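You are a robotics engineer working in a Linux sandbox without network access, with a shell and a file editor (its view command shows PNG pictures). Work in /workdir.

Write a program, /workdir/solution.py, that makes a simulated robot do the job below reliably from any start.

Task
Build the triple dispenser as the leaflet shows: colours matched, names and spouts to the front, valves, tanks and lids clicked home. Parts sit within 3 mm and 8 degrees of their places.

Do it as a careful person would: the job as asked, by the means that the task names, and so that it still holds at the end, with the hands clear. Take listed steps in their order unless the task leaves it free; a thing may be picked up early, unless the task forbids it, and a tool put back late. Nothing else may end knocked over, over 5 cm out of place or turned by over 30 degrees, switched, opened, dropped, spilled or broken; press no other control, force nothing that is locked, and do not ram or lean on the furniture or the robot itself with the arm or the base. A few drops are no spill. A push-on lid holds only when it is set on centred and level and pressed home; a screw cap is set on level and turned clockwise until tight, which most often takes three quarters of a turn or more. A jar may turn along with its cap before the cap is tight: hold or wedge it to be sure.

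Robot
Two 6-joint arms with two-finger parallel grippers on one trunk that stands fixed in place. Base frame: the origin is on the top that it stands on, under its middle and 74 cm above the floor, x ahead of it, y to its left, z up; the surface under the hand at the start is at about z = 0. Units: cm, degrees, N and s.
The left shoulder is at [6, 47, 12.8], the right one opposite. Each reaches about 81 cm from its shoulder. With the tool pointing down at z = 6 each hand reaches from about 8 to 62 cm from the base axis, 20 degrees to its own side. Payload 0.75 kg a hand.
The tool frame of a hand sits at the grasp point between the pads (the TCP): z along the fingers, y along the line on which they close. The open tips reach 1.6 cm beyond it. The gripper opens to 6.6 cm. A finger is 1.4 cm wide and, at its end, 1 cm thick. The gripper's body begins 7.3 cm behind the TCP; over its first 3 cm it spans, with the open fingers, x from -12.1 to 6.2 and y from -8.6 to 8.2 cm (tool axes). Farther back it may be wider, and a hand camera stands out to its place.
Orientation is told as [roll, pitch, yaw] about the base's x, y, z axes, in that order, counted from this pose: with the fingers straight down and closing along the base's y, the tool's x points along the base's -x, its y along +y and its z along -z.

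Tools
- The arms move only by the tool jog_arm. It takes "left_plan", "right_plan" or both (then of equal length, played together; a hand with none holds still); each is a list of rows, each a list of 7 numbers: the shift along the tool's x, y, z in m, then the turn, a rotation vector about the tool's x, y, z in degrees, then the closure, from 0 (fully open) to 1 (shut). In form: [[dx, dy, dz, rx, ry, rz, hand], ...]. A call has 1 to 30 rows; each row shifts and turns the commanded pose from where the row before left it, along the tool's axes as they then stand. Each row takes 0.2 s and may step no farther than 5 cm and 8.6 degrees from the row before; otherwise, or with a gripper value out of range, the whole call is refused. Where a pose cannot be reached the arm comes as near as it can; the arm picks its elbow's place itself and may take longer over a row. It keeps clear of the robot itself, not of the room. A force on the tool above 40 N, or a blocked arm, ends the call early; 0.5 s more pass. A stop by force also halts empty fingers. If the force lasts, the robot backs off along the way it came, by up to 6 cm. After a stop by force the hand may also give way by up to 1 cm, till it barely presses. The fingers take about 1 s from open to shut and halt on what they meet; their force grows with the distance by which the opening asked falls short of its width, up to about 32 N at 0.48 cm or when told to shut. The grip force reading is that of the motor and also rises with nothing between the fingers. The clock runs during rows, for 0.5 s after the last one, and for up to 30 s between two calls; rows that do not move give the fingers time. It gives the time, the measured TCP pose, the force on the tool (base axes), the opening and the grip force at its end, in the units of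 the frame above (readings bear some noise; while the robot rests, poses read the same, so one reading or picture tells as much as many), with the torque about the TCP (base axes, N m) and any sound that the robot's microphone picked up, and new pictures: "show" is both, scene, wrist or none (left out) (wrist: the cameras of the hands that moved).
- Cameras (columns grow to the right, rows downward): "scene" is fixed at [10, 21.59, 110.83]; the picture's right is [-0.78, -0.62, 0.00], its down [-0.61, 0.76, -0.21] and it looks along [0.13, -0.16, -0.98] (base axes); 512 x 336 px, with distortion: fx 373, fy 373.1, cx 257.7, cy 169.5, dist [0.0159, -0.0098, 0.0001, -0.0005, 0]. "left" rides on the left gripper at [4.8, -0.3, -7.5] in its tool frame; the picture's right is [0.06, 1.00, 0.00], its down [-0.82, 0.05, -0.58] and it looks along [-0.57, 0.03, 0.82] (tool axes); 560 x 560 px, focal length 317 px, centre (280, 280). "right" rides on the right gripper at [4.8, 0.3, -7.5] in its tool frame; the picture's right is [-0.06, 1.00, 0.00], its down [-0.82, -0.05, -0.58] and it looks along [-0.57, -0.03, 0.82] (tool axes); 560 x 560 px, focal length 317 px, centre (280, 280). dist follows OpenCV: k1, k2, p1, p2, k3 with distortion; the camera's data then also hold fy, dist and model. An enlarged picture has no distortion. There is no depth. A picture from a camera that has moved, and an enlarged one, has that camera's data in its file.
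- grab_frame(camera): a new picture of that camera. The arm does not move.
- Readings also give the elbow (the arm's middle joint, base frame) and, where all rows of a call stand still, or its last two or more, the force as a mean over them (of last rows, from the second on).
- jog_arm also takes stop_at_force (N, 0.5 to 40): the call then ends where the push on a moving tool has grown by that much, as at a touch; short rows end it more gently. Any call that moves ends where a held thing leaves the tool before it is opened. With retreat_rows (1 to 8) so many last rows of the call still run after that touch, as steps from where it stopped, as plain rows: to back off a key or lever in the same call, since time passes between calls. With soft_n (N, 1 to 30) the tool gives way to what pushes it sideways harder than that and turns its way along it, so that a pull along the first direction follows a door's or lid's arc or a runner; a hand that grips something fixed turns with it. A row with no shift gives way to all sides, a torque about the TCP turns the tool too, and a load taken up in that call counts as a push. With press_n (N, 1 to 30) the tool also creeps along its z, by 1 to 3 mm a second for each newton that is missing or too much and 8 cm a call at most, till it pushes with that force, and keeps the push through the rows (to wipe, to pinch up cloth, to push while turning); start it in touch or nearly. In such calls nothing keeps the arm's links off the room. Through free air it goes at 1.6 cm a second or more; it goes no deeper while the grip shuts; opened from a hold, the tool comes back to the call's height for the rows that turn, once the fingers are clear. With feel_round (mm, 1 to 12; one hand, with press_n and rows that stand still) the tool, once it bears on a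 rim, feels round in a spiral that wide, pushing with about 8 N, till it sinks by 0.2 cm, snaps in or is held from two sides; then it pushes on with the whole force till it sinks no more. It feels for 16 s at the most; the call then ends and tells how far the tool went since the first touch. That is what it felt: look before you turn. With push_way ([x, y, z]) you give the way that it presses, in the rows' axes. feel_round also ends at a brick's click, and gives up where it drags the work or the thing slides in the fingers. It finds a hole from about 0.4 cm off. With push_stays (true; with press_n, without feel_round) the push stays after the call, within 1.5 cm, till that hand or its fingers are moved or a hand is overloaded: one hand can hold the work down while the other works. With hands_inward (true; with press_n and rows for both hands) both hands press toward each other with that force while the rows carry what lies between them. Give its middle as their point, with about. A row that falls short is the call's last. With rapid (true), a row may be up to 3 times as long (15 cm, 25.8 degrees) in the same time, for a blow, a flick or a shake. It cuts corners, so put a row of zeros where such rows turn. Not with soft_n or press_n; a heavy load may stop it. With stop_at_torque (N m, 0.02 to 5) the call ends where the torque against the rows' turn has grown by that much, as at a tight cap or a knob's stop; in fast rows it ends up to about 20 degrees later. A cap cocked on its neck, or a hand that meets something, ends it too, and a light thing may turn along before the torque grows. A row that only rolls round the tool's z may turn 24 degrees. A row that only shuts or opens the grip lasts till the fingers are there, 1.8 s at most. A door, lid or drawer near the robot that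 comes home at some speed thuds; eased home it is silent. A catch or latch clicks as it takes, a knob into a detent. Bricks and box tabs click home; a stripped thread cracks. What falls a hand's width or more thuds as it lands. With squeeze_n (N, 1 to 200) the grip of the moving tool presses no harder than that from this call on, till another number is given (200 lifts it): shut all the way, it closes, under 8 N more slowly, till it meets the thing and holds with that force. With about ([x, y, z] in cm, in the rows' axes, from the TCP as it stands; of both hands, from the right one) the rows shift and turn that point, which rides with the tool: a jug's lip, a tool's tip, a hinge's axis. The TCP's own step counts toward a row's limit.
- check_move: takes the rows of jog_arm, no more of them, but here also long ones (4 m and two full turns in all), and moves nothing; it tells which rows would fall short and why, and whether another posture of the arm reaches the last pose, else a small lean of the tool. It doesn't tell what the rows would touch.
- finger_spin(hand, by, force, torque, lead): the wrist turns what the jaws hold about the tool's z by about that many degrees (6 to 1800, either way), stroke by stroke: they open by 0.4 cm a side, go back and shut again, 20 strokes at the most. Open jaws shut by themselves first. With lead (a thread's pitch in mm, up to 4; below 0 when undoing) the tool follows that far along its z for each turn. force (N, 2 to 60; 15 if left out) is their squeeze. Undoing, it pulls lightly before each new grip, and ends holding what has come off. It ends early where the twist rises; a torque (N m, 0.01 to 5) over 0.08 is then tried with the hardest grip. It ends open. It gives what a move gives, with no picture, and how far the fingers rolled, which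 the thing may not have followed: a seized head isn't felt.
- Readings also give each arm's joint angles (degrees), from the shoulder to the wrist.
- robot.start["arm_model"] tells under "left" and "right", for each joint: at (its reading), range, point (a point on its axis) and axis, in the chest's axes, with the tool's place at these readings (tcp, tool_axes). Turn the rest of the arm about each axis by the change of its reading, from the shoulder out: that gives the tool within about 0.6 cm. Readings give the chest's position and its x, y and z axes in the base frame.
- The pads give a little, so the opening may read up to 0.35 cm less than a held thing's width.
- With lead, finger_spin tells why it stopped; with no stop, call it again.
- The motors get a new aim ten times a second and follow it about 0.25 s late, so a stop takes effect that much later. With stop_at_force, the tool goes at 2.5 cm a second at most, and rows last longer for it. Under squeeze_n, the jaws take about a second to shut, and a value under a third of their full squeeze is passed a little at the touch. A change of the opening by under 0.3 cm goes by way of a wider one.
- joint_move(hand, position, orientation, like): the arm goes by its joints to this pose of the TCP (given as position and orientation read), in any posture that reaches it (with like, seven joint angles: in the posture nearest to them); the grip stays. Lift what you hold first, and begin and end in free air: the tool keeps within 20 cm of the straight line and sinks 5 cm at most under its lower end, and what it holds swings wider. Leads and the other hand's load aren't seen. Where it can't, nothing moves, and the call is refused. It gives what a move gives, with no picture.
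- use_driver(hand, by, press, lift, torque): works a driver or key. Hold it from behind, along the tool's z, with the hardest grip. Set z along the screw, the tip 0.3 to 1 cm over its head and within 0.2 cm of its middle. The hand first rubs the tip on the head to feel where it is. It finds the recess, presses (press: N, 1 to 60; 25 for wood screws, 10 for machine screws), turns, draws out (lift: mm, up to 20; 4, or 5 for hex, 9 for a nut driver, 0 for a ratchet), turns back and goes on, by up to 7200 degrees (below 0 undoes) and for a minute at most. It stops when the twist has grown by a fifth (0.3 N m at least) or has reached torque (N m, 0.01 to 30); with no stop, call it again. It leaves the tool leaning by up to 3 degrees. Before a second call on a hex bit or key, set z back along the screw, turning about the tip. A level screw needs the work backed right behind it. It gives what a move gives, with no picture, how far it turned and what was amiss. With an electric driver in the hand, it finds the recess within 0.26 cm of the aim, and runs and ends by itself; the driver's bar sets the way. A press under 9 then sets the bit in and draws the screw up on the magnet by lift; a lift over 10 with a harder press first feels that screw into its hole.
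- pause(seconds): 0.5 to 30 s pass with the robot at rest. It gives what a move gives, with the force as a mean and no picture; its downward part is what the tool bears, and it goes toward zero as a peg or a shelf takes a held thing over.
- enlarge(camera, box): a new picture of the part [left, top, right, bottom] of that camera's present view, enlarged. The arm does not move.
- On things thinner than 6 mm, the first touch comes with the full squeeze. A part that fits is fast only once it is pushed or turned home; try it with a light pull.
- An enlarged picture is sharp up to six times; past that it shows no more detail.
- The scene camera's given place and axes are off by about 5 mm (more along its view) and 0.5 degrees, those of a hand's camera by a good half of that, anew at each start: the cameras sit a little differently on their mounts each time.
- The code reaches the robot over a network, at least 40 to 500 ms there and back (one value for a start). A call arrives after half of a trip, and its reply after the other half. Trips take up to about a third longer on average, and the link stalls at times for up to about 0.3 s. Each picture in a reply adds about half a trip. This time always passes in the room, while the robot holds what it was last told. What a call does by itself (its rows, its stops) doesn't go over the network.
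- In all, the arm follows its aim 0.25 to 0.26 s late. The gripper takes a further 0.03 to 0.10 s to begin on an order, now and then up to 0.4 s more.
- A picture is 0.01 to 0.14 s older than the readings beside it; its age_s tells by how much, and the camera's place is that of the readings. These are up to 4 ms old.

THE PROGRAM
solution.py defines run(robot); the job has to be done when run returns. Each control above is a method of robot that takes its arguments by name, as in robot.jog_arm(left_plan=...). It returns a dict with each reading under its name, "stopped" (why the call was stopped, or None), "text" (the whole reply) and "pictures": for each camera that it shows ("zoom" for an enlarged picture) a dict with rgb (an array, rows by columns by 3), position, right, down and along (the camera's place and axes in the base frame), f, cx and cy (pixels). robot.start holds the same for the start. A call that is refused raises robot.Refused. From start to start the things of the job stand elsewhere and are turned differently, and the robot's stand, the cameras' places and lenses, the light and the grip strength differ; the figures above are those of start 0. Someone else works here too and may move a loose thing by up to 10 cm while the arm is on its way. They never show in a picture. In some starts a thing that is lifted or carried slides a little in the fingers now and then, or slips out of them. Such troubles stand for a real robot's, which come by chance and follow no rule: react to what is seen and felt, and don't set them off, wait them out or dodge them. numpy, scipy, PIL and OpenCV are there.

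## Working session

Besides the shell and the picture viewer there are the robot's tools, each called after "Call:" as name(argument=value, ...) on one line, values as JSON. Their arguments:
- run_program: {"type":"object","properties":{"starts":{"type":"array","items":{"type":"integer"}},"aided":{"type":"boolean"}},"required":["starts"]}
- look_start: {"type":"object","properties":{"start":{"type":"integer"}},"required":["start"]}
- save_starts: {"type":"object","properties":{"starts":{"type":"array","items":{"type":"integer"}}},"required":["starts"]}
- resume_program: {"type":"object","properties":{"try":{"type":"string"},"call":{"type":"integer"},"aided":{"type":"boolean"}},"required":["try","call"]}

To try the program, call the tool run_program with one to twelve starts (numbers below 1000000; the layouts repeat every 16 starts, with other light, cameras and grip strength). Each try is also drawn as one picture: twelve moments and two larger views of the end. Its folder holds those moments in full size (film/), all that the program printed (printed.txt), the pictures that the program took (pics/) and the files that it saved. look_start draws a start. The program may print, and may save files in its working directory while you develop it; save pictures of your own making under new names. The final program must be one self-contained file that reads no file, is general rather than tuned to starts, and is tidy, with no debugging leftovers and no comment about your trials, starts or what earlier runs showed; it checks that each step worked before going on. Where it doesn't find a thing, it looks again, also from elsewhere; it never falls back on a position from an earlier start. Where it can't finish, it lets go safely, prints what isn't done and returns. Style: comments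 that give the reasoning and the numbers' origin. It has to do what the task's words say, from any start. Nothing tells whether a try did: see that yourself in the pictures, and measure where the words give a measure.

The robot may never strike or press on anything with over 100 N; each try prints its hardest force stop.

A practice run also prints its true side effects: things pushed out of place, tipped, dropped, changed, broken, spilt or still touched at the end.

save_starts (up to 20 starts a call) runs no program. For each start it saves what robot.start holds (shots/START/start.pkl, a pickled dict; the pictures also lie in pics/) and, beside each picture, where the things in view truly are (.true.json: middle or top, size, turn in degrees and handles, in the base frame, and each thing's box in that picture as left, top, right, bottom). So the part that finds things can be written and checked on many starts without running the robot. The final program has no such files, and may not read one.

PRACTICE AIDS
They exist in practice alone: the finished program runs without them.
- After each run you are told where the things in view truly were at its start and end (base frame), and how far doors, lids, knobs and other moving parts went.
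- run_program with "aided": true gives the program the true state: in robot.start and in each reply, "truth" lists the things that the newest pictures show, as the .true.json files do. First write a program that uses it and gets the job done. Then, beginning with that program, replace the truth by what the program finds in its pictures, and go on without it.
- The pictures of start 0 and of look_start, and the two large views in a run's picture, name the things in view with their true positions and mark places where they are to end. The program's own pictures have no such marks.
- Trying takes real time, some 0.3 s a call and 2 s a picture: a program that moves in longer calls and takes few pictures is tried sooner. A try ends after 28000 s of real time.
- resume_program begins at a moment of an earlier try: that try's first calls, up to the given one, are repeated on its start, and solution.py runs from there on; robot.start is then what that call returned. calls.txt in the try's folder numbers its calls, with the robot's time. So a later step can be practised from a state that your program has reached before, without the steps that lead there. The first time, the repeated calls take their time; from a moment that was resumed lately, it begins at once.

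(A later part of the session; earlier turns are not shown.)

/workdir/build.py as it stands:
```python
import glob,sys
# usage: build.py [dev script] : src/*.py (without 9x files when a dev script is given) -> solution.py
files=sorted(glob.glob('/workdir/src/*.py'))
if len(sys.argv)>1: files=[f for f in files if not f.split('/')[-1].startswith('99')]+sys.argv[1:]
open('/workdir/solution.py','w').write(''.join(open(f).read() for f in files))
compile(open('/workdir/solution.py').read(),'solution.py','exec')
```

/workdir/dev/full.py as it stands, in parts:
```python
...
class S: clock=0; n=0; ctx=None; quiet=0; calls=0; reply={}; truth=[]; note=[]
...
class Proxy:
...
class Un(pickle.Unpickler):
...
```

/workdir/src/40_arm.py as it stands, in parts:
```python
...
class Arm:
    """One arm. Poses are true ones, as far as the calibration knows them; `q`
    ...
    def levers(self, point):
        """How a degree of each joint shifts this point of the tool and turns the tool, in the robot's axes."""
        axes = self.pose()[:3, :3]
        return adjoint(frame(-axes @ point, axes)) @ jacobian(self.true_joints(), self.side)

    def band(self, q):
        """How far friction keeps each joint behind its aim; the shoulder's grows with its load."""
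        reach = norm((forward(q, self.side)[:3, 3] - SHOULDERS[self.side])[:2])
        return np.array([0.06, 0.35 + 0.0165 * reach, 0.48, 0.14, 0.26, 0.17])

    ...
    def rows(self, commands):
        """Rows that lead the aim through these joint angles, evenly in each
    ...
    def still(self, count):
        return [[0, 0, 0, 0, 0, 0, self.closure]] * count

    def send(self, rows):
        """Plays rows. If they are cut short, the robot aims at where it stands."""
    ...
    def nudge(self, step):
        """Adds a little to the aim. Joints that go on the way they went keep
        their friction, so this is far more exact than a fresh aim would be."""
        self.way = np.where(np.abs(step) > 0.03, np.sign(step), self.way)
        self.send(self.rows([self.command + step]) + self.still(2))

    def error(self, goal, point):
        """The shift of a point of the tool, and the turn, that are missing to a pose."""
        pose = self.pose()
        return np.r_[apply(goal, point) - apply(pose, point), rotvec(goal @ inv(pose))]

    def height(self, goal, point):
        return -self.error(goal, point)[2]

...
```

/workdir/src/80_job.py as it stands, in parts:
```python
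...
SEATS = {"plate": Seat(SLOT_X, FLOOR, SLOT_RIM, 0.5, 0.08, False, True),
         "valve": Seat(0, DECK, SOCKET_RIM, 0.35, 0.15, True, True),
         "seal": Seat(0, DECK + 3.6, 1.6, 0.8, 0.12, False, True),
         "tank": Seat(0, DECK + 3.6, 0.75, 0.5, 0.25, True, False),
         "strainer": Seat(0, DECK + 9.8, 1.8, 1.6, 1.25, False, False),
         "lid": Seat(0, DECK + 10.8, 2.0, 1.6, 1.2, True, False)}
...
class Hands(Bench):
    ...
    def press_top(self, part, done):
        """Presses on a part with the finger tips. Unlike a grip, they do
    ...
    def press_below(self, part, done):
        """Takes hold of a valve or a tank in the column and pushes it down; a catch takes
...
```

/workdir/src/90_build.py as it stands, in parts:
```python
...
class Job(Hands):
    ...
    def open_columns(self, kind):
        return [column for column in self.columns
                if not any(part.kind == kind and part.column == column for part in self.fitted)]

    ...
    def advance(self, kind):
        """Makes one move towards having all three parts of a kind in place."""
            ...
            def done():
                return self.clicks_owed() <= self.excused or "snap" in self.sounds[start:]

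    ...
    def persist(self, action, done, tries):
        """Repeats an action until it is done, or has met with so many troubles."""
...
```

Call:
run_program(starts=[112,114,115,116,117,119,121,122], aided=true)

```text
start 112: the program ran to its end; ended at 1110 s after 741 calls; force stops 0; side effects: none; picture: runs/038_start112/film.png
truly, at the start (base frame, cm): name plate middle [15.7, -16.6, 1.2], turned 131.0 degrees; rubber seal middle [16.5, 18.6, 0.5], turned 110.0 degrees; strainer middle [23.8, 10.5, 1.5], turned 38.0 degrees; name plate middle [49.3, -20.2, 1.2], turned -143.0 degrees; rubber seal middle [49.0, 7.9, 0.5], turned -74.0 degrees; strainer middle [49.9, -0.7, 1.5], turned -83.0 degrees; name plate middle [52.6, -6.6, 1.2], turned -10.0 degrees; rubber seal middle [32.6, 40.7, 0.5], turned -85.0 degrees; strainer middle [38.5, -18.6, 1.5], turned -115.0 degrees; dosing valve middle [31.1, 49.5, 2.6], turned 72.0 degrees; dispenser tank middle [40.4, 32.2, 4.0], turned -92.0 degrees; tank lid middle [38.9, -28.6, 1.2], turned 55.0 degrees; dosing valve middle [30.9, 30.4, 2.6], turned -95.0 degrees; dispenser tank middle [51.8, 42.2, 4.0], turned -171.0 degrees; tank lid middle [41.2, -9.5, 1.2], turned -82.0 degrees; dosing valve middle [40.6, 40.3, 2.6], turned -96.0 degrees
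truly, at the end (base frame, cm): name plate middle [27.3, 18.5, 1.8], turned -90.0 degrees; name plate middle [27.3, 10.0, 1.8], turned -90.0 degrees; rubber seal middle [36.5, 1.5, 6.9], turned -95.0 degrees; strainer middle [36.5, 10.0, 14.1], turned -104.0 degrees; name plate middle [27.3, 1.5, 1.8], turned -90.0 degrees; dosing valve middle [35.2, 18.5, 5.4], turned -90.0 degrees; dispenser tank middle [36.5, 18.5, 10.4], turned -96.0 degrees; tank lid middle [36.5, 18.5, 14.8], turned 132.0 degrees; dosing valve middle [35.2, 10.0, 5.4], turned -90.0 degrees; dispenser tank middle [36.5, 10.0, 10.4], turned 129.0 degrees; tank lid middle [36.5, 10.0, 14.8], turned -123.0 degrees; dosing valve middle [35.2, 1.5, 5.4], turned -90.0 degrees; dispenser tank middle [36.5, 1.5, 10.4], turned -140.0 degrees; tank lid middle [36.5, 1.6, 14.9], turned -98.0 degrees
base [36.20 10.12 -0.15  0.41] n 18 least 17 fronts? 2 t 83.7
Trying again: the left arm ended early: stopped in row 9 (left hand): the held thing left the tool; the commanded pose is now the measured one.
Trying again: the orange valve is not where it was.
The dispenser is built.
o.pla r-24; g.pla r-24; b.pla l-24 wedge1; green valve l0 TROUBLE c148 ; b.val l0 x2 snap; b.tan l0 relay; orange valve l0 TROUBLE c227 ; g.val l0 snap; o.val l-8 x2 snap; sea l0; sea l0; sea l-8; b.tan l0 | TOPt snap .; g.tan l0 x2 | TOPt snap, pop . PINCHv snap; o.tan l-8 | TOPt snap .; str l0 sought; str l-24; str r-16; o.lid r-16 | TOPl . snap .; g.lid r-32 | TOPl snap .; b.lid r0 relay; b.lid l0 | TOPl snap, pop . PINCHv snap
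owed 0 cpu 215

start 114: the program ran to its end; ended at 1149 s after 747 calls; force stops 0; side effects: none; picture: runs/038_start114/film.png
truly, at the start (base frame, cm): name plate middle [41.2, 0.3, 1.2], turned -171.0 degrees; rubber seal middle [59.3, 54.8, 0.5], turned 147.0 degrees; strainer middle [50.4, -15.5, 1.5], turned -110.0 degrees; name plate middle [16.5, -9.5, 1.2], turned 164.0 degrees; rubber seal middle [47.3, 29.0, 0.5], turned -23.0 degrees; strainer middle [44.7, -25.7, 1.5], turned -166.0 degrees; name plate middle [42.3, 5.5, 1.2], turned 2.0 degrees; rubber seal middle [47.2, 59.6, 0.5], turned 26.0 degrees; strainer middle [47.7, -7.2, 1.5], turned 91.0 degrees; dosing valve middle [26.6, 56.5, 2.6], turned -108.0 degrees; dispenser tank middle [34.0, 42.4, 4.0], turned -87.0 degrees; tank lid middle [25.7, -23.2, 1.2], turned -142.0 degrees; dosing valve middle [17.6, 32.8, 2.6], turned -79.0 degrees; dispenser tank middle [48.1, 44.1, 4.0], turned -105.0 degrees; tank lid middle [26.4, -5.5, 1.2], turned -80.0 degrees; dosing valve middle [21.9, 43.6, 2.6], turned -81.0 degrees
truly, at the end (base frame, cm): name plate middle [22.3, 23.5, 1.8], turned -90.0 degrees; name plate middle [22.3, 15.0, 1.8], turned -90.0 degrees; rubber seal middle [31.5, 15.0, 6.9], turned -43.0 degrees; name plate middle [22.3, 6.5, 1.8], turned -90.0 degrees; dosing valve middle [30.2, 23.5, 5.4], turned -90.0 degrees; dispenser tank middle [31.5, 23.5, 10.4], turned -126.0 degrees; tank lid middle [31.5, 23.5, 14.8], turned -61.0 degrees; dosing valve middle [30.2, 15.0, 5.4], turned -90.0 degrees; dispenser tank middle [31.5, 15.0, 10.4], turned -160.0 degrees; tank lid middle [31.5, 15.0, 14.8], turned -80.0 degrees; dosing valve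 middle [30.2, 6.5, 5.4], turned -90.0 degrees; dispenser tank middle [31.5, 6.5, 10.4], turned -143.0 degrees; tank lid middle [31.5, 6.5, 14.8], turned -102.0 degrees
base [31.58 15.12 -0.05  0.25] n 18 least 12 fronts? 0 t 86.0
The dispenser is built.
o.pla l0; g.pla l0; b.pla l16; b.val l0 snap; o.val l0 snap; g.val l0 snap; sea l0; sea l0; sea l0; o.tan l0 | TOPt snap .; g.tan l0 | TOPt snap, pop . PINCHv snap pop PINCHv snap; b.tan l0 | TOPt snap, pop . PINCHv snap; str l-32; str r-24 sought; str r-40 sought; g.lid l0 | TOPl . snap, pop . PINCHv snap; o.lid l-24 | TOPl snap .; b.lid r0 relay; b.lid l0 x2 | TOPl snap .
owed 0 cpu 180

start 115: the program ran to its end; ended at 1030 s after 724 calls; force stops 0; side effects: none; picture: runs/038_start115/film.png
truly, at the start (base frame, cm): name plate middle [25.9, -28.7, 1.2], turned 62.0 degrees; rubber seal middle [53.4, 49.4, 0.5], turned 150.0 degrees; strainer middle [20.1, 6.1, 1.5], turned -56.0 degrees; name plate middle [51.5, -9.8, 1.2], turned 132.0 degrees; rubber seal middle [37.2, 27.1, 0.5], turned 146.0 degrees; strainer middle [46.7, 18.3, 1.5], turned -60.0 degrees; name plate middle [51.8, -3.0, 1.2], turned -152.0 degrees; rubber seal middle [38.0, 34.9, 0.5], turned 89.0 degrees; strainer middle [56.8, -18.5, 1.5], turned 5.0 degrees; dosing valve middle [19.6, 38.5, 2.6], turned -64.0 degrees; dispenser tank middle [47.5, 38.3, 4.0], turned -104.0 degrees; tank lid middle [43.0, -30.0, 1.2], turned 62.0 degrees; dosing valve middle [28.7, 29.0, 2.6], turned -72.0 degrees; dispenser tank middle [34.9, 54.8, 4.0], turned -98.0 degrees; tank lid middle [43.9, -4.4, 1.2], turned -117.0 degrees; dosing valve middle [36.1, 41.7, 2.6], turned -74.0 degrees
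truly, at the end (base frame, cm): name plate middle [27.3, 18.5, 1.8], turned -90.0 degrees; name plate middle [27.3, 10.0, 1.8], turned -90.0 degrees; rubber seal middle [36.5, 1.5, 6.9], turned 136.0 degrees; name plate middle [27.3, 1.5, 1.8], turned -90.0 degrees; dosing valve middle [35.2, 18.5, 5.4], turned -90.0 degrees; dispenser tank middle [36.5, 18.5, 10.4], turned -132.0 degrees; tank lid middle [36.5, 18.5, 14.8], turned 161.0 degrees; dosing valve middle [35.2, 10.0, 5.4], turned -90.0 degrees; dispenser tank middle [36.5, 10.0, 10.4], turned -179.0 degrees; tank lid middle [36.5, 10.0, 14.8], turned -157.0 degrees; dosing valve middle [35.2, 1.5, 5.4], turned -90.0 degrees; dispenser tank middle [36.5, 1.5, 10.4], turned -160.0 degrees; tank lid middle [36.5, 1.5, 14.8], turned 117.0 degrees
base [36.97  9.73  0.06 -0.48] n 18 least 16 fronts? 0 t 83.6
Trying again: the green plate is not where it was.
Trying again: there is no room for the hand at the blue valve.
The dispenser is built.
o.pla r-16 wedge1; b.pla r0 relay; b.pla l0; green plate r-8 TROUBLE c135 ; g.pla r-16; blue valve l0 TROUBLE c172 ; g.val l0 snap; o.val l0 snap; b.val l16 snap; sea l0; sea l0; sea l-8; b.tan l0 | TOPt snap .; g.tan l0 | TOPt snap .; o.tan l-8 | TOPt snap .; str l0; str l0; str r-16 sought; o.lid r-16 wedge1 | TOPl . snap .; g.lid r-40 | TOPl snap .; b.lid r0 relay; b.lid l0 | TOPl snap, pop . PINCHv snap
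owed 0 cpu 178

start 116: the program ran to its end; ended at 1713 s after 1180 calls; force stops 0; side effects: none; picture: runs/038_start116/film.png
truly, at the start (base frame, cm): name plate middle [32.7, -19.8, 1.2], turned 107.0 degrees; rubber seal middle [33.3, 56.7, 0.5], turned 90.0 degrees; strainer middle [22.1, -27.9, 1.5], turned -103.0 degrees; name plate middle [19.8, -14.7, 1.2], turned -59.0 degrees; rubber seal middle [18.3, 8.4, 0.5], turned 143.0 degrees; strainer middle [53.4, -28.7, 1.5], turned -129.0 degrees; name plate middle [46.2, -7.8, 1.2], turned -81.0 degrees; rubber seal middle [44.7, 24.4, 0.5], turned -62.0 degrees; strainer middle [49.9, 8.5, 1.5], turned -125.0 degrees; dosing valve middle [22.1, 50.5, 2.6], turned -78.0 degrees; dispenser tank middle [42.4, 39.6, 4.0], turned -62.0 degrees; tank lid middle [40.8, -30.7, 1.2], turned 103.0 degrees; dosing valve middle [21.3, 26.7, 2.6], turned -96.0 degrees; dispenser tank middle [47.5, 51.0, 4.0], turned -162.0 degrees; tank lid middle [29.5, -11.2, 1.2], turned -14.0 degrees; dosing valve middle [29.7, 37.5, 2.6], turned -121.0 degrees
truly, at the end (base frame, cm): name plate middle [27.3, 18.5, 1.8], turned -90.0 degrees; name plate middle [27.3, 10.0, 1.8], turned -90.0 degrees; rubber seal middle [36.5, 1.5, 6.9], turned 144.0 degrees; name plate middle [27.3, 1.5, 1.8], turned -90.0 degrees; dosing valve middle [35.2, 18.5, 5.4], turned -90.0 degrees; dispenser tank middle [36.5, 18.5, 10.4], turned -85.0 degrees; tank lid middle [36.5, 18.5, 14.8], turned -160.0 degrees; dosing valve middle [35.2, 10.0, 5.4], turned -90.0 degrees; dispenser tank middle [36.5, 10.0, 10.4], turned 157.0 degrees; tank lid middle [36.5, 10.0, 14.8], turned -14.0 degrees; dosing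 valve middle [35.2, 1.5, 5.4], turned -90.0 degrees; dispenser tank middle [36.5, 1.5, 10.4], turned 53.0 degrees; tank lid middle [36.5, 1.5, 14.8], turned -114.0 degrees
base [36.64  9.67 -0.08 -0.16] n 18 least 14 fronts? 2 t 80.7
Going on: no hand reaches the green tank.
Going on: no hand reaches the orange tank.
Not done: 1 of the catches.
o.pla r0; g.pla r-16; b.pla r-40 x2 sought; b.val l0 snap; g.val l0 snap; o.val l0 snap; sea l0; sea l0; sea l0; b.tan l0 | TOPt snap, pop . PINCHv snap; g.tan l0 | TOPt snap, pop . PINCHv snap; o.tan l-8 | TOPt . snap, pop . PINCHv snap; str l-8; str r-16; str r-32 pop, pop | PINCHv snap PINCHv PINCHv PINCHv PINCHv PINCHv pop snap PINCHv PINCHv PINCHv PINCHv PINCHt pop PINCHv snap PINCHv PINCHv pop snap PINCHv PINCHv OWED; g.lid l-24 | TOPl snap . OWED; o.lid r-16 | TOPl . snap . OWED; b.lid r0 relay; b.lid l0 | TOPl snap, pop . PINCHv snap OWED | PINCHv PINCHv PINCHv PINCHv PINCHv PINCHv PINCHt pop PINCHv snap PINCHv PINCHv TOPl . . pop . PINCHv snap PINCHv PINCHv PINCHt PINCHt OWED
owed 1 cpu 216

start 117: the program ran to its end; ended at 1249 s after 739 calls; force stops 0; side effects: none; picture: runs/038_start117/film.png
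truly, at the start (base frame, cm): name plate middle [14.1, -26.2, 1.2], turned -143.0 degrees; rubber seal middle [17.3, 15.7, 0.5], turned -140.0 degrees; strainer middle [17.5, -2.9, 1.5], turned -115.0 degrees; name plate middle [45.6, -29.7, 1.2], turned -103.0 degrees; rubber seal middle [50.7, 24.9, 0.5], turned -133.0 degrees; strainer middle [51.9, -5.5, 1.5], turned 165.0 degrees; name plate middle [54.3, -13.5, 1.2], turned 102.0 degrees; rubber seal middle [19.4, 24.3, 0.5], turned 120.0 degrees; strainer middle [60.3, -12.2, 1.5], turned -9.0 degrees; dosing valve middle [19.7, 40.0, 2.6], turned -124.0 degrees; dispenser tank middle [45.4, 39.6, 4.0], turned -64.0 degrees; tank lid middle [29.3, -22.6, 1.2], turned 87.0 degrees; dosing valve middle [30.4, 30.7, 2.6], turned -94.0 degrees; dispenser tank middle [51.0, 51.0, 4.0], turned -111.0 degrees; tank lid middle [32.2, -13.1, 1.2], turned -77.0 degrees; dosing valve middle [32.5, 44.5, 2.6], turned 21.0 degrees
truly, at the end (base frame, cm): name plate middle [27.3, 18.5, 1.8], turned -90.0 degrees; name plate middle [27.3, 10.0, 1.8], turned -90.0 degrees; rubber seal middle [36.5, 1.5, 6.9], turned -111.0 degrees; name plate middle [27.3, 1.5, 1.8], turned -90.0 degrees; dosing valve middle [35.2, 18.5, 5.4], turned -90.0 degrees; dispenser tank middle [36.5, 18.5, 10.4], turned -78.0 degrees; tank lid middle [36.5, 18.5, 14.8], turned 167.0 degrees; dosing valve middle [35.2, 10.0, 5.4], turned -90.0 degrees; dispenser tank middle [36.5, 10.0, 10.4], turned -171.0 degrees; tank lid middle [36.5, 10.0, 14.8], turned -96.0 degrees; dosing valve middle [35.2, 1.5, 5.4], turned -90.0 degrees; dispenser tank middle [36.5, 1.5, 10.4], turned -128.0 degrees; tank lid middle [36.5, 1.5, 14.8], turned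 47.0 degrees
base [36.23 10.08 -0.09  0.98] n 18 least 16 fronts? 1 t 93.4
Trying again: the left arm ended early: stopped in row 4 (left hand): the held thing left the tool; the commanded pose is now the measured one.
The dispenser is built.
g.pla r-16 sought; o.pla r8 sought; b.pla r0 relay; b.pla l0; b.val l0 x2 snap; g.val l0 snap; o.val l0 x2 snap; sea l0; sea l0; sea l0; g.tan l0 | TOPt snap .; blue tank l0 TROUBLE c393 ; b.tan l0 | TOPt snap, pop . PINCHv snap; o.tan l-8 | TOPt snap .; str l0 x2; str r-16; str r-32 x2; o.lid r-16 | TOPl . snap, pop . PINCHv snap; b.lid r0 relay; b.lid l0 | TOPl snap .; g.lid l-32 | TOPl snap .
owed 0 cpu 174

start 119: the program ran to its end; ended at 1104 s after 514 calls; force stops 1, the hardest at 40 N; side effects: none; picture: runs/038_start119/film.png
truly, at the start (base frame, cm): name plate middle [41.3, -1.7, 1.2], turned 35.0 degrees; rubber seal middle [54.4, 49.4, 0.5], turned 102.0 degrees; strainer middle [18.9, -25.4, 1.5], turned -148.0 degrees; name plate middle [39.6, -17.1, 1.2], turned -85.0 degrees; rubber seal middle [49.1, 40.0, 0.5], turned -53.0 degrees; strainer middle [42.2, 16.5, 1.5], turned -70.0 degrees; name plate middle [53.7, -23.6, 1.2], turned 4.0 degrees; rubber seal middle [34.0, 50.5, 0.5], turned 107.0 degrees; strainer middle [23.6, -4.8, 1.5], turned -179.0 degrees; dosing valve middle [19.5, 52.2, 2.6], turned -107.0 degrees; dispenser tank middle [33.5, 41.5, 4.0], turned -85.0 degrees; tank lid middle [36.0, -26.0, 1.2], turned -84.0 degrees; dosing valve middle [21.8, 34.7, 2.6], turned -66.0 degrees; dispenser tank middle [34.8, 59.5, 4.0], turned -91.0 degrees; tank lid middle [31.9, -5.5, 1.2], turned -83.0 degrees; dosing valve middle [23.0, 44.3, 2.6], turned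 -97.0 degrees
truly, at the end (base frame, cm): name plate middle [22.3, 23.5, 1.8], turned -90.0 degrees; rubber seal middle [54.4, 49.4, 0.5], turned 102.0 degrees; strainer middle [18.9, -25.4, 1.5], turned -148.0 degrees; name plate middle [22.3, 15.0, 1.8], turned -90.0 degrees; rubber seal middle [49.1, 40.0, 0.5], turned -53.0 degrees; strainer middle [42.2, 16.5, 1.5], turned -70.0 degrees; name plate middle [22.3, 6.5, 1.8], turned -90.0 degrees; rubber seal middle [34.0, 50.5, 0.5], turned 107.0 degrees; strainer middle [23.6, -4.8, 1.5], turned -179.0 degrees; dosing valve middle [30.2, 23.5, 5.4], turned -90.0 degrees; dispenser tank middle [33.5, 41.5, 4.0], turned -85.0 degrees; tank lid middle [36.0, -26.0, 1.2], turned -84.0 degrees; dosing valve middle [30.1, 15.6, 5.7], turned -89.0 degrees; dispenser tank middle [34.8, 59.5, 4.0], turned -91.0 degrees; tank lid middle [31.9, -5.5, 1.2], turned -83.0 degrees; dosing valve middle [30.2, 6.5, 5.4], turned -90.0 degrees
base [31.70 15.49 -0.03  0.56] n 18 least 16 fronts? 1 t 97.8
Trying again: the left arm ended early: stopped in row 3 (left hand): the force on the tool passed its limit at 40 N (the readings are from after the stop); the commanded pose is now the measured one.
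Trying again: no valve is to be seen.
Trying again: no valve is to be seen.
Trying again: no valve is to be seen.
Trying again: no valve is to be seen.
Trying again: no valve is to be seen.
Trying again: no valve is to be seen.
Giving up: no valve is to be seen.
Not done: green valve, blue seal, green seal, orange seal, blue tank, green tank, orange tank, blue strainer, green strainer, orange strainer, blue lid, green lid, orange lid.
o.pla r0 x2; g.pla r-24; b.pla l-8 x2 wedge1; o.val l0 x2 snap; green valve l0 TROUBLE c208 sought try sought; b.val l8 snap
owed 0 cpu 269

start 121: the program ran to its end; ended at 1786 s after 1160 calls; force stops 0; side effects: none; picture: runs/038_start121/film.png
truly, at the start (base frame, cm): name plate middle [12.8, -19.1, 1.2], turned 150.0 degrees; rubber seal middle [25.1, 43.2, 0.5], turned -89.0 degrees; strainer middle [23.0, -6.3, 1.5], turned 94.0 degrees; name plate middle [14.9, 11.2, 1.2], turned 158.0 degrees; rubber seal middle [37.8, 20.8, 0.5], turned -171.0 degrees; strainer middle [25.0, -24.3, 1.5], turned 62.0 degrees; name plate middle [51.0, -26.4, 1.2], turned 9.0 degrees; rubber seal middle [53.1, 44.7, 0.5], turned -74.0 degrees; strainer middle [42.0, 10.0, 1.5], turned -102.0 degrees; dosing valve middle [28.5, 54.3, 2.6], turned 157.0 degrees; dispenser tank middle [52.1, 38.6, 4.0], turned -4.0 degrees; tank lid middle [41.5, -30.6, 1.2], turned -176.0 degrees; dosing valve middle [17.6, 36.0, 2.6], turned -80.0 degrees; dispenser tank middle [40.4, 49.9, 4.0], turned -109.0 degrees; tank lid middle [41.0, -4.8, 1.2], turned -107.0 degrees; dosing valve middle [28.2, 36.2, 2.6], turned -57.0 degrees
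truly, at the end (base frame, cm): name plate middle [22.3, 23.5, 1.8], turned -90.0 degrees; name plate middle [22.3, 15.0, 1.8], turned -90.0 degrees; name plate middle [22.3, 6.5, 1.8], turned -90.0 degrees; rubber seal middle [31.5, 6.5, 6.9], turned 146.0 degrees; dosing valve middle [30.2, 23.5, 5.4], turned -90.0 degrees; dispenser tank middle [31.5, 23.5, 10.4], turned -42.0 degrees; tank lid middle [31.5, 23.5, 14.8], turned -75.0 degrees; dosing valve middle [30.2, 15.0, 5.4], turned -90.0 degrees; dispenser tank middle [31.5, 15.0, 10.4], turned -170.0 degrees; tank lid middle [31.5, 15.0, 14.8], turned -107.0 degrees; dosing valve middle [30.2, 6.5, 5.4], turned -90.0 degrees; dispenser tank middle [31.5, 6.5, 10.4], turned -163.0 degrees; tank lid middle [31.5, 6.5, 14.8], turned -61.0 degrees
base [31.62 15.12 -0.07 -0.04] n 18 least 17 fronts? 0 t 92.6
Trying again: the orange plate is not where it was.
Going on: no hand reaches the green tank.
Going on: no hand reaches the orange tank.
Going on: no hand reaches the orange tank.
Going on: no hand reaches the green tank.
Not done: 2 of the catches.
orange plate r0 TROUBLE c55 ; o.pla r0; g.pla l0; b.pla r0 relay; b.pla l0 sought; o.val l0 snap; b.val l0 snap; g.val l24 snap; sea l0; sea l0; sea l0; b.tan l0 | TOPt snap .; o.tan l0 | TOPt snap .; g.tan l0 | TOPt snap .; str l0; str l0 x2; str r-24 x2; o.lid r-24 | TOPl snap .; g.lid l-16 | TOPl snap, pop, pop . PINCHv snap PINCHv PINCHv PINCHv PINCHv PINCHv PINCHv PINCHt PINCHt pop snap PINCHv PINCHv PINCHv PINCHt TOPl . . pop . PINCHv snap OWED; b.lid r0 relay; b.lid l0 | TOPl snap . OWED | PINCHv PINCHv PINCHv PINCHv PINCHv PINCHv PINCHt pop pop, snap pop PINCHv snap PINCHv PINCHv TOPl . pop . snap . PINCHv PINCHv PINCHv PINCHt PINCHt OWED
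owed 2 cpu 218

start 122: the program ran to its end; ended at 1804 s after 1146 calls; force stops 0; side effects: none; picture: runs/038_start122/film.png
truly, at the start (base frame, cm): name plate middle [49.9, -11.7, 1.2], turned -57.0 degrees; rubber seal middle [51.3, -1.4, 0.5], turned -23.0 degrees; strainer middle [44.2, -0.2, 1.5], turned -130.0 degrees; name plate middle [62.6, -30.4, 1.2], turned 174.0 degrees; rubber seal middle [31.7, 33.7, 0.5], turned 176.0 degrees; strainer middle [14.1, -8.3, 1.5], turned 142.0 degrees; name plate middle [23.1, -4.1, 1.2], turned 67.0 degrees; rubber seal middle [46.4, 16.1, 0.5], turned -177.0 degrees; strainer middle [35.9, -50.2, 1.5], turned 23.0 degrees; dosing valve middle [18.2, 32.6, 2.6], turned -102.0 degrees; dispenser tank middle [39.8, 21.3, 4.0], turned -84.0 degrees; tank lid middle [49.9, -30.2, 1.2], turned -53.0 degrees; dosing valve middle [19.4, 9.3, 2.6], turned -139.0 degrees; dispenser tank middle [46.3, 29.1, 4.0], turned -79.0 degrees; tank lid middle [38.3, -19.0, 1.2], turned 133.0 degrees; dosing valve middle [18.1, 19.2, 2.6], turned 17.0 degrees
truly, at the end (base frame, cm): name plate middle [27.3, 8.5, 1.8], turned -90.0 degrees; strainer middle [36.5, -8.5, 14.1], turned -31.0 degrees; name plate middle [27.3, 0.0, 1.8], turned -90.0 degrees; name plate middle [27.3, -8.5, 1.8], turned -90.0 degrees; rubber seal middle [36.5, 8.5, 6.9], turned -159.0 degrees; dosing valve middle [35.2, 8.5, 5.4], turned -90.0 degrees; dispenser tank middle [36.5, 8.5, 10.4], turned -100.0 degrees; tank lid middle [36.5, 8.5, 14.8], turned -68.0 degrees; dosing valve middle [35.2, 0.0, 5.4], turned -90.0 degrees; dispenser tank middle [36.5, 0.0, 10.4], turned -115.0 degrees; tank lid middle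 [36.5, 0.0, 14.8], turned 51.0 degrees; dosing valve middle [35.2, -8.5, 5.4], turned -90.0 degrees; dispenser tank middle [36.5, -8.5, 10.4], turned -26.0 degrees; tank lid middle [36.5, -8.5, 14.8], turned -86.0 degrees
base [36.15 -0.36  0.00 -0.67] n 18 least 16 fronts? 1 t 87.7
Going on: the left hand does not reach that far.
Going on: the left hand does not reach that far.
Going on: the left hand does not reach that far.
Not done: 1 of the catches.
o.pla r0 wedge1; b.pla r-8; g.pla r-8 sought wedge1; b.val l0 snap; g.val l0 wedge1 | PINCHv PINCHv PINCHv PINCHv PINCHv PINCHv OWED; o.val r-40 sought snap; sea r-24; sea l-8 x2; sea l0; str r-16 relay; b.tan l0 | PINCHv TOPt snap . OWED; g.tan l-16 | PINCHv pop snap TOPt snap, pop . PINCHv snap OWED; o.tan l-32 x2 | TOPt snap, pop . PINCHv snap OWED; str r0; str r-16 x2; str l0 sought; o.lid r0 x2 | TOPl snap, pop . PINCHv snap OWED; g.lid r-16 | TOPl . snap . OWED; b.lid r-32 | TOPl . snap . OWED | PINCHv PINCHv PINCHv PINCHv PINCHv pop snap PINCHv PINCHv PINCHv pop snap PINCHv PINCHv PINCHv PINCHv pop snap PINCHv PINCHv PINCHv pop snap PINCHv pop snap OWED
owed 1 cpu 222
```

```bash
cd /workdir; awk '/^== green valve/,/^== orange valve/' runs/038_start122/detail.txt | grep -v "fit \|held moved" | cut -c1-115 | sed -n '18,62p'; echo; grep -n "HEARD" runs/038_start122/detail.txt | head -8; grep -c . runs/038_start122/calls.txt; ls runs/038_start122 | grep -v "^o[0-9]"
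```

```text
    c199 [-0.06 -0.02  0.61 -0.34 -0.37 -0.00] F [ 4.60 -8.30  0.40] step [ 0.00  0.15  0.43  0.08 -0.45]
    c200 [-0.00  0.06  0.62 -0.14 -0.58  0.01] F [-0.20  1.20 -1.50] step [-0.00  0.05  0.10  0.09 -0.15]
    c201 [-0.01  0.05  0.63 -0.14 -0.58  0.01] F [ 1.10 -1.10 -0.30] step [-0.00  0.05  0.10 -0.04 -0.20]
    c202 [ 0.01 -0.01  0.62 -0.24 -0.58  0.00] F [ 2.40 -3.20  0.10] step [ 0.00  0.06  0.11 -0.03 -0.21]
    c203 [ 0.04 -0.05  0.62 -0.45 -0.68  0.01] F [ 1.60 -2.80  0.40] step [-0.00  0.05  0.11 -0.01 -0.12]
    c204 [ 0.06 -0.10  0.48 -0.54 -0.79  0.03] F [ 3.80 -6.10  1.40] step [-0.00  0.06  0.10 -0.01 -0.04]
  lower [0.15 0.40] from [ 0.06 -0.10  0.48 -0.54 -0.79  0.03] drag 1.4
    c205 [ 0.07 -0.12  0.40 -0.65 -0.79  0.04] F [ 3.00 -4.50  1.90] step [-0.00  0.10  0.45  0.00 -0.55]
    c206 [ 0.09 -0.11  0.37 -0.66 -0.80 -0.15] F [ 3.20 -3.70  7.00] step [ 0.00  0.08  0.34  0.00 -0.42]
    c207 [ 0.10 -0.09  0.36 -0.66 -0.80 -0.15] F [ 1.60 -1.00  3.10] step [-0.00 -0.07 -0.30 -0.00  0.37]
  blocked
  press 12
    c208 [ 0.09 -0.09  0.34 -0.66 -0.80 -0.14] F [ 3.20 -3.50  6.00] step [-0.00  0.20  0.18 -0.00 -0.08]
    c209 [ 0.08  0.02  0.07 -0.46 -0.71 -0.11] F [ 2.40 -3.50  2.60] step [-0.00  0.20  0.18 -0.00 -0.08]
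  pressed True
  lower [0.15 0.40] from [ 0.08  0.02  0.07 -0.46 -0.71 -0.11] drag 1.4
  press 14
    c210 [ 0.08  0.02  0.03 -0.46 -0.72 -0.10] F [ 2.40 -3.40  3.10] step [-0.00  0.20  0.18 -0.01 -0.08]
    c211 [ 0.06  0.01  0.01 -0.46 -0.72 -0.10] F [0.20 0.40 2.70] step [-0.00  0.20  0.18 -0.01 -0.08]
    c212 [ 0.12  0.02 -0.06 -0.56 -0.82 -0.09] F [ 5.80 -8.40 12.90] step [-0.00  0.20  0.18 -0.01 -0.08]
    c213 [ 0.18  0.01 -0.09 -0.56 -1.02 -0.07] F [ 6.60 -9.00 13.20] step [-0.00  0.20  0.18 -0.01 -0.08]
    c214 [ 0.19  0.00 -0.09 -0.66 -1.03 -0.07] F [ 5.00 -6.30 12.80] step [-0.00  0.20  0.18 -0.01 -0.08]
    c215 [ 0.19  0.00 -0.09 -0.66 -1.02  0.03] F [ 2.70 -3.60 11.80] step [-0.00  0.20  0.18 -0.01 -0.08]
    c216 [ 0.19 -0.00 -0.10 -0.76 -1.03  0.03] F [  6.40 -10.10  17.70] step [-0.00  0.20  0.18 -0.01 -0.08]
  pressed False
DONE g.val l0 wedge1
 = press_below green valve c218
  over left -32 [-70.23  33.03  70.25  36.53  67.16 -78.68]
  approach (0.9,) from [ 0.02 -0.13  3.29 -0.14 -0.08 -0.24]
    c223 [-0.00  0.20  2.50  0.13 -0.12  0.15] F [ 0.70 -1.80  2.30] step [-0.06  0.38  0.92  0.37 -0.95]
    c224 [ 0.01  0.11  1.71 -0.01 -0.04  0.31] F [ 0.40 -1.80  2.30] step [-0.00  0.73  0.28  0.11 -0.95]
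    c225 [-0.00 -0.09  0.83 -0.08  0.03  0.23] F [ 0.60 -1.70  2.30] step [-0.00  0.64  0.46  0.21 -1.01]
  lower [0.10 0.40 0.60] from [-0.00 -0.09  0.83 -0.08  0.03  0.23] drag 2.3
    c226 [-0.08  0.01  0.40  0.01  0.10  0.14] F [ 0.50 -1.80  2.50] step [ 0.00  0.19  0.48  0.28 -0.54]
    c227 [-0.04 -0.02 -0.00  0.25  0.17 -0.07] F [-0.80  1.40  2.00] step [ 0.00  0.26  0.20  0.30 -0.40]
  press 12
    c229 [-0.06  0.00 -0.05  0.34  0.16 -0.01] F [-2.60 -0.60 12.10] step [ 0.00  0.21  0.16 -0.09 -0.04]
    c230 [-0.06  0.01 -0.05  0.34  0.06 -0.00] F [-2.00  2.30  9.70] step [ 0.00  0.21  0.16 -0.09 -0.04]
    c231 [-0.06  0.01 -0.04  0.33 -0.15 -0.09] F [-1.00 -2.10 12.80] step [ 0.00  0.21  0.16 -0.09 -0.04]
    c232 [-0.05  0.01 -0.05  0.24 -0.25 -0.13] F [-0.30 -4.60 16.00] step [ 0.00  0.21  0.16 -0.09 -0.04]
  pressed False
 = press_below green valve c234
  over left -40 [-72.51  31.90  75.17  46.09  64.95 -86.63]
  approach (0.9,) from [-0.05 -0.07  3.10  0.10 -0.26 -0.20]
    c239 [-0.03  0.00  2.32  0.03 -0.14 -0.09] F [-0.00 -1.70  2.40] step [-0.03  0.54  0.61  0.58 -0.70]

195:   HEARD snap c174
394:   HEARD snap c345
619:   HEARD snap c536
666:   HEARD pop c574
668:   HEARD snap c575
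684:   HEARD snap, pop c588
698:   HEARD snap c600
754:   HEARD snap, pop c647
1146
calls.txt
detail.txt
film
film.png
pics
printed.txt
solution.py
state_lid.pkl
state_plate.pkl
state_seal.pkl
state_strainer.pkl
state_tank.pkl
state_valve.pkl
```

```bash
cd /workdir; awk '/^== green valve/,/^== blue valve/' runs/038_start119/detail.txt | cut -c1-135 | head -50
```

```text
== green valve [23.05 35.30] left tilt 0 cost 0.1 -> green t333 c186 [-50.77  16.49 101.79   0.00  61.72 -51.35]
      fit 45 table c188 84 1.00 [ 0.07  0.01 -0.12  0.06  0.23 -0.01] [0.03 0.02 0.05]
      fit 46 table c191 113 1.00 [ 0.12  0.01 -0.12  0.08  0.41  0.10] [0.02 0.02 0.03]
  approach (0.6,) from [-0.19 -0.10  4.12  0.19  0.24 -0.43]
    c192 [ 0.11  0.13  3.21  0.38 -0.07  0.04] F [ 0.70 -0.30  3.00] step [ 0.27  1.23  0.99  0.47 -2.38]
    c193 [ 0.08 -0.00  2.41 -0.25 -0.14  0.01] F [ 0.50 -0.80  3.00] step [-0.00  1.18  1.04 -0.42 -2.30]
    c194 [-0.03  0.12  1.48 -0.18 -0.07 -0.12] F [ 0.40 -1.00  3.00] step [-0.00  1.40  0.96 -0.11 -2.23]
    c195 [-0.00  0.09  0.64 -0.19 -0.06 -0.04] F [ 1.30 -0.40  3.00] step [-0.00  1.68  0.70 -0.22 -2.29]
  lower [0.05 0.60 0.60] from [-0.00  0.09  0.64 -0.19 -0.06 -0.04] drag 3.0
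    c196 [-0.15  0.07 -0.20 -0.17  0.55 -0.17] F [ 0.20 -0.10  1.90] step [-0.00  1.14  0.45 -0.16 -1.53]
      fit 47 held c199 83 0.34 [-0.01  0.00 -0.01 -0.06  0.21 -0.06] [0.05 0.03 0.06]
      fit 48 sought c199 82 0.35 [-0.02 -0.00 -0.03 -0.17  0.54 -0.11] [0.06 0.04 0.06]
      held moved [ 0.00  0.00 -0.00  0.00  0.00  0.00] w 1.25
      fit 49 base True c201 243 0.82 [-0.06  0.03 -0.01 -0.06  0.43  0.09] [0.02 0.01 0.02]
      fit 50 held c201 75 0.29 [ 0.01  0.00  0.00 -0.01 -0.05  0.00] [0.03 0.01 0.03]
      fit 51 sought c201 78 0.35 [ 0.10  0.01  0.19  0.03 -2.02  0.10] [0.07 0.04 0.08]
      held moved [ 0.00  0.00 -0.00  0.00  0.00  0.00] w 1.32
  approach (1.6,) from [ 0.25 -0.07  4.15 -0.44 -0.34 -0.30]
    c202 [ 0.25 -0.19  4.06 -0.97 -0.65 -0.65] F [ 1.40  0.80 32.60] step [ 0.05  0.51  1.00 -0.30 -1.22]
    c203 [ 0.29 -0.19  3.67 -1.26 -0.97 -0.37] F [ 3.50 -0.40 33.40] step [-0.00  0.59  0.83 -0.16 -0.81]
    c204 [ 0.25 -0.17  3.32 -1.57 -0.99 -0.18] F [ 4.20 -2.60 33.80] step [-0.00  0.63  0.50 -0.21 -0.29]
   TEXT c205 stopped in row 3 (left hand): the force on the tool passed its limit at 40 N (the readings are from after the stop); the c
TROUBLE the left arm ended early: stopped in row 3 (left hand): the force on the tool passed its limit at 40 N (the readings are from a

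== blue valve [20.49 52.14] left tilt 8 cost 0.8 -> blue t472 c246 [-38.88   9.97 111.67  -5.62  64.65 -36.77]
```

```bash
cd /workdir; grep -v "fit \|held moved" runs/038_start116/detail.txt | cut -c1-125 | awk '/^== /{h=$0} /HEARD pop, pop/{print h; for(i=n-9;i<n;i++)print b[i]; print; for(k=0;k<3;k++){getline; print}; f=1} {b[n++]=$0} f&&/= press|HEARD|^== /{print}' | head -60
```

```text
== strainer [ 22.02 -28.15] right tilt -32 cost 3.4 -> green t766 c530 [61.97 37.96 50.72 -1.64 59.36  3.09]
    c538 [-0.07  0.02  1.39  0.02  0.05  0.05] F [-0.60  0.50  2.90] step [ 0.00  1.66  0.87 -1.62 -2.08]
    c539 [-0.12  0.04  0.65  0.14  0.07  0.18] F [-0.90  0.40  3.60] step [ 0.00  1.69  0.73 -2.02 -1.57]
  lower [0.05 0.60 0.60] from [-0.12  0.04  0.65  0.14  0.07  0.18] drag 3.6
    c540 [-0.02 -0.08  0.04 -0.27  0.09  0.19] F [-0.80  0.30  2.90] step [-0.00  1.44  0.49 -1.81 -1.09]
  approach (2.8,) from [ 0.10  0.08  3.75 -1.35  0.55  0.22]
    c546 [ 0.08  0.14  1.86 -2.10  1.09  0.31] F [3.20 6.40 2.50] step [ 0.06 -1.45  4.40  0.05 -3.10]
  lower [1.70 0.37 0.60] from [ 0.06  0.11  1.86 -2.20  1.10  0.37] drag 2.5
    c548 [ 0.04  0.12  1.66 -2.23  1.16  0.33] F [3.80 7.80 2.80] step [-0.00 -0.17  0.38 -0.01 -0.13]
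  lower [1.25 0.40] from [ 0.04  0.12  1.66 -2.23  1.16  0.33] drag 2.5
   HEARD pop, pop c549
    c549 [ 0.04  0.08  0.86 -2.56  1.37  0.38] F [4.50 8.40 3.00] step [ 0.00 -0.24  1.21 -0.01 -0.97]
DONE str r-32 pop, pop
 = press_below green valve c552
 = press_below green valve c552
   HEARD snap c563
 = press_below green valve c565
 = press_below blue valve c585
 = press_below orange valve c602
 = press_below green valve c618
 = press_below blue valve c633
   HEARD pop c643
   HEARD snap c644
 = press_below blue valve c646
 = press_below blue valve c664
 = press_below blue valve c680
 = press_below orange valve c697
 = press_below blue tank c714
   HEARD pop c725
 = press_below blue valve c731
   HEARD snap c741
 = press_below blue valve c743
 = press_below blue valve c758
   HEARD pop c768
   HEARD snap c769
 = press_below blue valve c771
 = press_below blue valve c787
== green lid [ 29.89 -11.68] left tilt -24 cost 3.8 -> green t1154 c805 [-52.65   9.84  93.85   5.94  52.91 -14.32]
 = press_top green lid c835
   HEARD snap c844
== orange lid [ 43.19 -21.95] right tilt -16 cost 3.2 -> orange t1214 c845 [57.30 32.63 56.72  0.50 74.66 -1.83]
 = press_top orange lid c870
   HEARD snap c884
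== blue lid [ 40.58 -31.48] right tilt 0 cost 5.8 -> [17.50  1.50] t1273 c885 [76.66 35.27 77.69  0.00 67.03 -7.52]
== blue lid [17.45  1.45] left tilt 0 cost 1.8 -> blue t1311 c909 [-43.17  13.33  85.86   0.00  80.81  -2.23]
 = press_top blue lid c939
   HEARD snap, pop c948
 = press_below blue valve c949
   HEARD snap c959
 = press_below blue valve c961
 = press_below green valve c977
 = press_below orange valve c993
 = press_below blue valve c1009
 = press_below green valve c1026
 = press_below orange valve c1043
 = press_below blue tank c1060
   HEARD pop c1070
 = press_below blue valve c1076
   HEARD snap c1086
 = press_below blue valve c1088
```

```bash
cd /workdir; grep -v "fit \|held moved" runs/038_start121/detail.txt | cut -c1-125 | awk '/^== /{h=$0} /HEARD snap, pop, pop/{print h; for(i=n-7;i<n;i++)print b[i]; print; for(k=0;k<1;k++){getline; print}; f=1} {b[n++]=$0} f&&/= press|HEARD|^== /{print}' | head -64 | tr '\n' '|' | sed 's/  */ /g'
```

```text
== green lid [41.33 -4.75] left tilt -16 cost 3.6 -> green t921 c613 [-49.94 0.40 104.20 -3.15 59.67 11.14]| c654 [ 0.22 -0.22 2.90 -0.43 0.02 0.11] F [ 1.20 -0.80 2.80] step [-0.01 0.00 1.77 -0.37 -1.53]| c655 [-0.03 -0.05 2.19 -0.07 0.59 0.18] F [ 1.40 -1.40 2.70] step [ 0.00 0.01 1.24 -0.07 -0.67]| c656 [-0.03 -0.07 1.65 -0.07 0.59 0.13] F [ 1.00 -1.40 2.90] step [ 0.00 0.02 1.10 0.11 -1.14]| tap| c657 [-0.06 -0.01 1.11 0.48 1.04 0.13] F [0.00 0.40 1.10] step [ 0.00 0.63 0.00 -0.14 0.26]| c658 [-0.07 -0.01 0.60 1.19 1.59 0.14] F [-1.20 0.50 0.80] step [0.00 0.63 0.00 0.00 0.00]| c659 [-0.06 -0.01 0.47 1.28 1.64 0.13] F [-0.70 0.80 0.80] step [0.00 0.21 0.00 0.00 0.00]| HEARD snap, pop, pop c660| push c660 [-0.35 0.31 1.43 -0.05 0.73 0.20]| = press_below green valve c661| HEARD snap c671| = press_below green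 valve c673| = press_below orange valve c689| = press_below blue valve c705| = press_below green valve c722| = press_below orange valve c739| = press_below blue valve c757| = press_below green tank c773| = press_below blue tank c774| HEARD pop c786| HEARD snap c790| = press_below blue valve c791| = press_below blue valve c807| = press_below blue valve c824| = press_below orange tank c839| = press_top orange lid c840| HEARD pop c851| = press_below orange valve c852| HEARD snap c862|== blue lid [ 42.17 -30.55] right tilt 0 cost 5.8 -> [16.00 -6.00] t1316 c864 [ 76.29 22.29 100.32 0.00 57.40 -4.39]|== blue lid [15.93 -5.95] left tilt 0 cost 1.8 -> blue t1361 c889 [-42.45 -0.85 104.48 0.00 76.37 -2.39]| = press_top blue lid c924| HEARD snap c933| = press_below orange valve c934| = press_below blue valve c951| = press_below green valve c968| = press_below orange valve c984| = press_below blue valve c1001| = press_below green valve c1018| = press_below blue tank c1036| HEARD pop c1046| HEARD pop, snap c1052| HEARD pop c1053| = press_below blue valve c1053| HEARD snap c1063| = press_below blue valve c1065| = press_below blue valve c1081| = press_top blue lid c1097| HEARD pop c1106| HEARD snap c1107| = press_below blue valve c1108| = press_below blue valve c1125| = press_below blue valve c1141| = press_below orange tank c1156| = press_below green tank c1157|
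```

```bash
cd /workdir
grep SNAPSHOT runs/038_start114/detail.txt; cat > dev/e30.py <<'E'

def tap(self, goal, point, done, depths):
    shoulder=np.eye(6)[1]; down=shoulder/-self.levers(point)[2,1]
    relax=-self.way*self.band(self.q)*(0,0,0,1,1,1)
    for count in range(10):
        above=self.height(goal,point)-0.45
        if above<0.1 or done() or self.force>self.drag+7.5: break
        self.nudge(down*min(above,0.45)+(0 if count else relax))
    level=self.command+down*min(self.height(goal,point),0.55)
    def go(tag,cmds):
        q=self.q.copy(); n=len(self.sounds); e=self.error(goal,point); self.send(self.rows(cmds)+self.still(2))
        print('  ',tag,'dq',self.q-q,'dp',(e-self.error(goal,point))[:3],'h %.2f'%self.height(goal,point),'Fz %.1f'%self.force,self.sounds[n:],file=OUT,flush=True)
    go('push',[level+down*(0.4-s) for s in (.8,.6,.4,.2,0)])
    if not done() and S.first: go('more',[level+down*(0.7-s) for s in (.15,0)])
    c=self.command.copy()
    go('un1 ',[c-shoulder*a for a in (.3,.6,.9)])
    go('un2 ',[c-shoulder*a for a in (1.2,1.5,1.8)])
    go('un3 ',[c-shoulder*a for a in (2.1,2.4,2.7,3.0)])
    go('un4 ',[c-shoulder*4.5])
    self.way=-shoulder
Arm.tap=tap
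OUT=open('exp.txt','w')
def run(robot):
    u=Un(open(open('/workdir/resume.txt').read().strip(),'rb')); u.robot=Proxy(robot); job,S.calls=u.load()
    secure=job.secure; job.secure=lambda c:None
    S.first=True
    for kind in('tank','strainer'):
        job.persist(lambda: job.advance(kind), lambda: not job.open_columns(kind), 8)
    print('before',job.sounds)
    def stack(c): return [p for p in job.fitted if p.column==c and p.kind!='plate']
    def trial(part):
        n=len(job.sounds); print(part.column,part.kind,file=OUT)
        SEATS['strainer']=SEATS['strainer']._replace(clicks=True)
        job.press_top(part,lambda:'snap' in job.sounds[n:])
        SEATS['strainer']=SEATS['strainer']._replace(clicks=False)
        part.failures.clear(); h=job.sounds[n:]; n=len(job.sounds)
        if 'pop' in h: job.press_below(stack(part.column)[0],lambda:'snap' in job.sounds[n:]); stack(part.column)[0].failures.clear()
        print(part.column,part.kind,h,job.sounds[n:],end='; ')
    for c in('blue','orange'): trial(stack(c)[-1])
    job.persist(lambda: job.advance('lid'), lambda: not job.open_columns('lid'), 8)
    for c in job.columns: trial(stack(c)[-1])
    S.first=False
    for k in range(3):
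        for c in job.columns: trial(stack(c)[-1])
E
python3 build.py dev/full.py dev/e30.py; echo /workdir/runs/038_start114/state_tank.pkl > resume.txt
```

```text
SNAPSHOT plate 49
SNAPSHOT valve 140
SNAPSHOT seal 227
SNAPSHOT tank 354
SNAPSHOT strainer 501
SNAPSHOT lid 583
```

Call:
resume_program(try="038_start114", call=354, aided=true)

```text
start 114: the program crashed; ended at 547 s after 0 calls; force stops 0; side effects: none; picture: runs/039_start114/film.png
truly, at the start (base frame, cm): name plate middle [41.2, 0.3, 1.2], turned -171.0 degrees; rubber seal middle [59.3, 54.8, 0.5], turned 147.0 degrees; strainer middle [50.4, -15.5, 1.5], turned -110.0 degrees; name plate middle [16.5, -9.5, 1.2], turned 164.0 degrees; rubber seal middle [47.3, 29.0, 0.5], turned -23.0 degrees; strainer middle [44.7, -25.7, 1.5], turned -166.0 degrees; name plate middle [42.3, 5.5, 1.2], turned 2.0 degrees; rubber seal middle [47.2, 59.6, 0.5], turned 26.0 degrees; strainer middle [47.7, -7.2, 1.5], turned 91.0 degrees; dosing valve middle [26.6, 56.5, 2.6], turned -108.0 degrees; dispenser tank middle [34.0, 42.4, 4.0], turned -87.0 degrees; tank lid middle [25.7, -23.2, 1.2], turned -142.0 degrees; dosing valve middle [17.6, 32.8, 2.6], turned -79.0 degrees; dispenser tank middle [48.1, 44.1, 4.0], turned -105.0 degrees; tank lid middle [26.4, -5.5, 1.2], turned -80.0 degrees; dosing valve middle [21.9, 43.6, 2.6], turned -81.0 degrees
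truly, at the end (base frame, cm): name plate middle [22.3, 23.5, 1.8], turned -90.0 degrees; rubber seal middle [31.5, 6.5, 6.9], turned 87.0 degrees; strainer middle [50.4, -15.5, 1.5], turned -110.0 degrees; name plate middle [22.3, 15.0, 1.8], turned -90.0 degrees; rubber seal middle [31.5, 15.0, 6.9], turned -44.0 degrees; strainer middle [44.7, -25.7, 1.5], turned -166.0 degrees; name plate middle [22.3, 6.5, 1.8], turned -90.0 degrees; rubber seal middle [31.5, 23.5, 7.4], turned -29.0 degrees; strainer middle [47.7, -7.2, 1.5], turned 91.0 degrees; dosing valve middle [30.2, 23.5, 5.4], turned -91.0 degrees; dispenser tank middle [34.0, 42.4, 4.0], turned -87.0 degrees; tank lid middle [25.7, -23.2, 1.2], turned -142.0 degrees; dosing valve middle [30.2, 15.0, 5.4], turned -90.0 degrees; dispenser tank middle [48.1, 44.1, 4.0], turned -105.0 degrees; tank lid middle [26.4, -5.5, 1.2], turned -80.0 degrees; dosing valve middle [30.2, 6.5, 5.4], turned -90.0 degrees
Traceback (most recent call last):
  File "solution.py", line 2196, in run
    job.persist(lambda: job.advance(kind), lambda: not job.open_columns(kind), 8)
    ~~~~~~~~~~~^^^^^^^^^^^^^^^^^^^^^^^^^^^^^^^^^^^^^^^^^^^^^^^^^^^^^^^^^^^^^^^^^^
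  File "solution.py", line 2006, in persist
    action()
    ~~~~~~^^
  File "solution.py", line 2196, in <lambda>
    job.persist(lambda: job.advance(kind), lambda: not job.open_columns(kind), 8)
                        ~~~~~~~~~~~^^^^^^
  File "solution.py", line 2056, in <lambda>
    old=getattr(cls,name); setattr(cls,name,lambda self,*a,**k: f(old,self,*a,**k))
                                                                ~^^^^^^^^^^^^^^^^^
  File "solution.py", line 2154, in _
    with open('state_%s.pkl'%kind,'wb') as f: Pk(f).dump((self,S.calls))
                                              ~~~~~~~~~~^^^^^^^^^^^^^^^^
AttributeError: Can't get local object 'run.<locals>.<lambda>'
```

```bash
cd /workdir; sed -i 's/    secure=job.secure; job.secure=lambda c:None/    Job.secure=lambda s,c:None/' dev/e30.py; python3 build.py dev/full.py dev/e30.py
```

```text
(no output)
```

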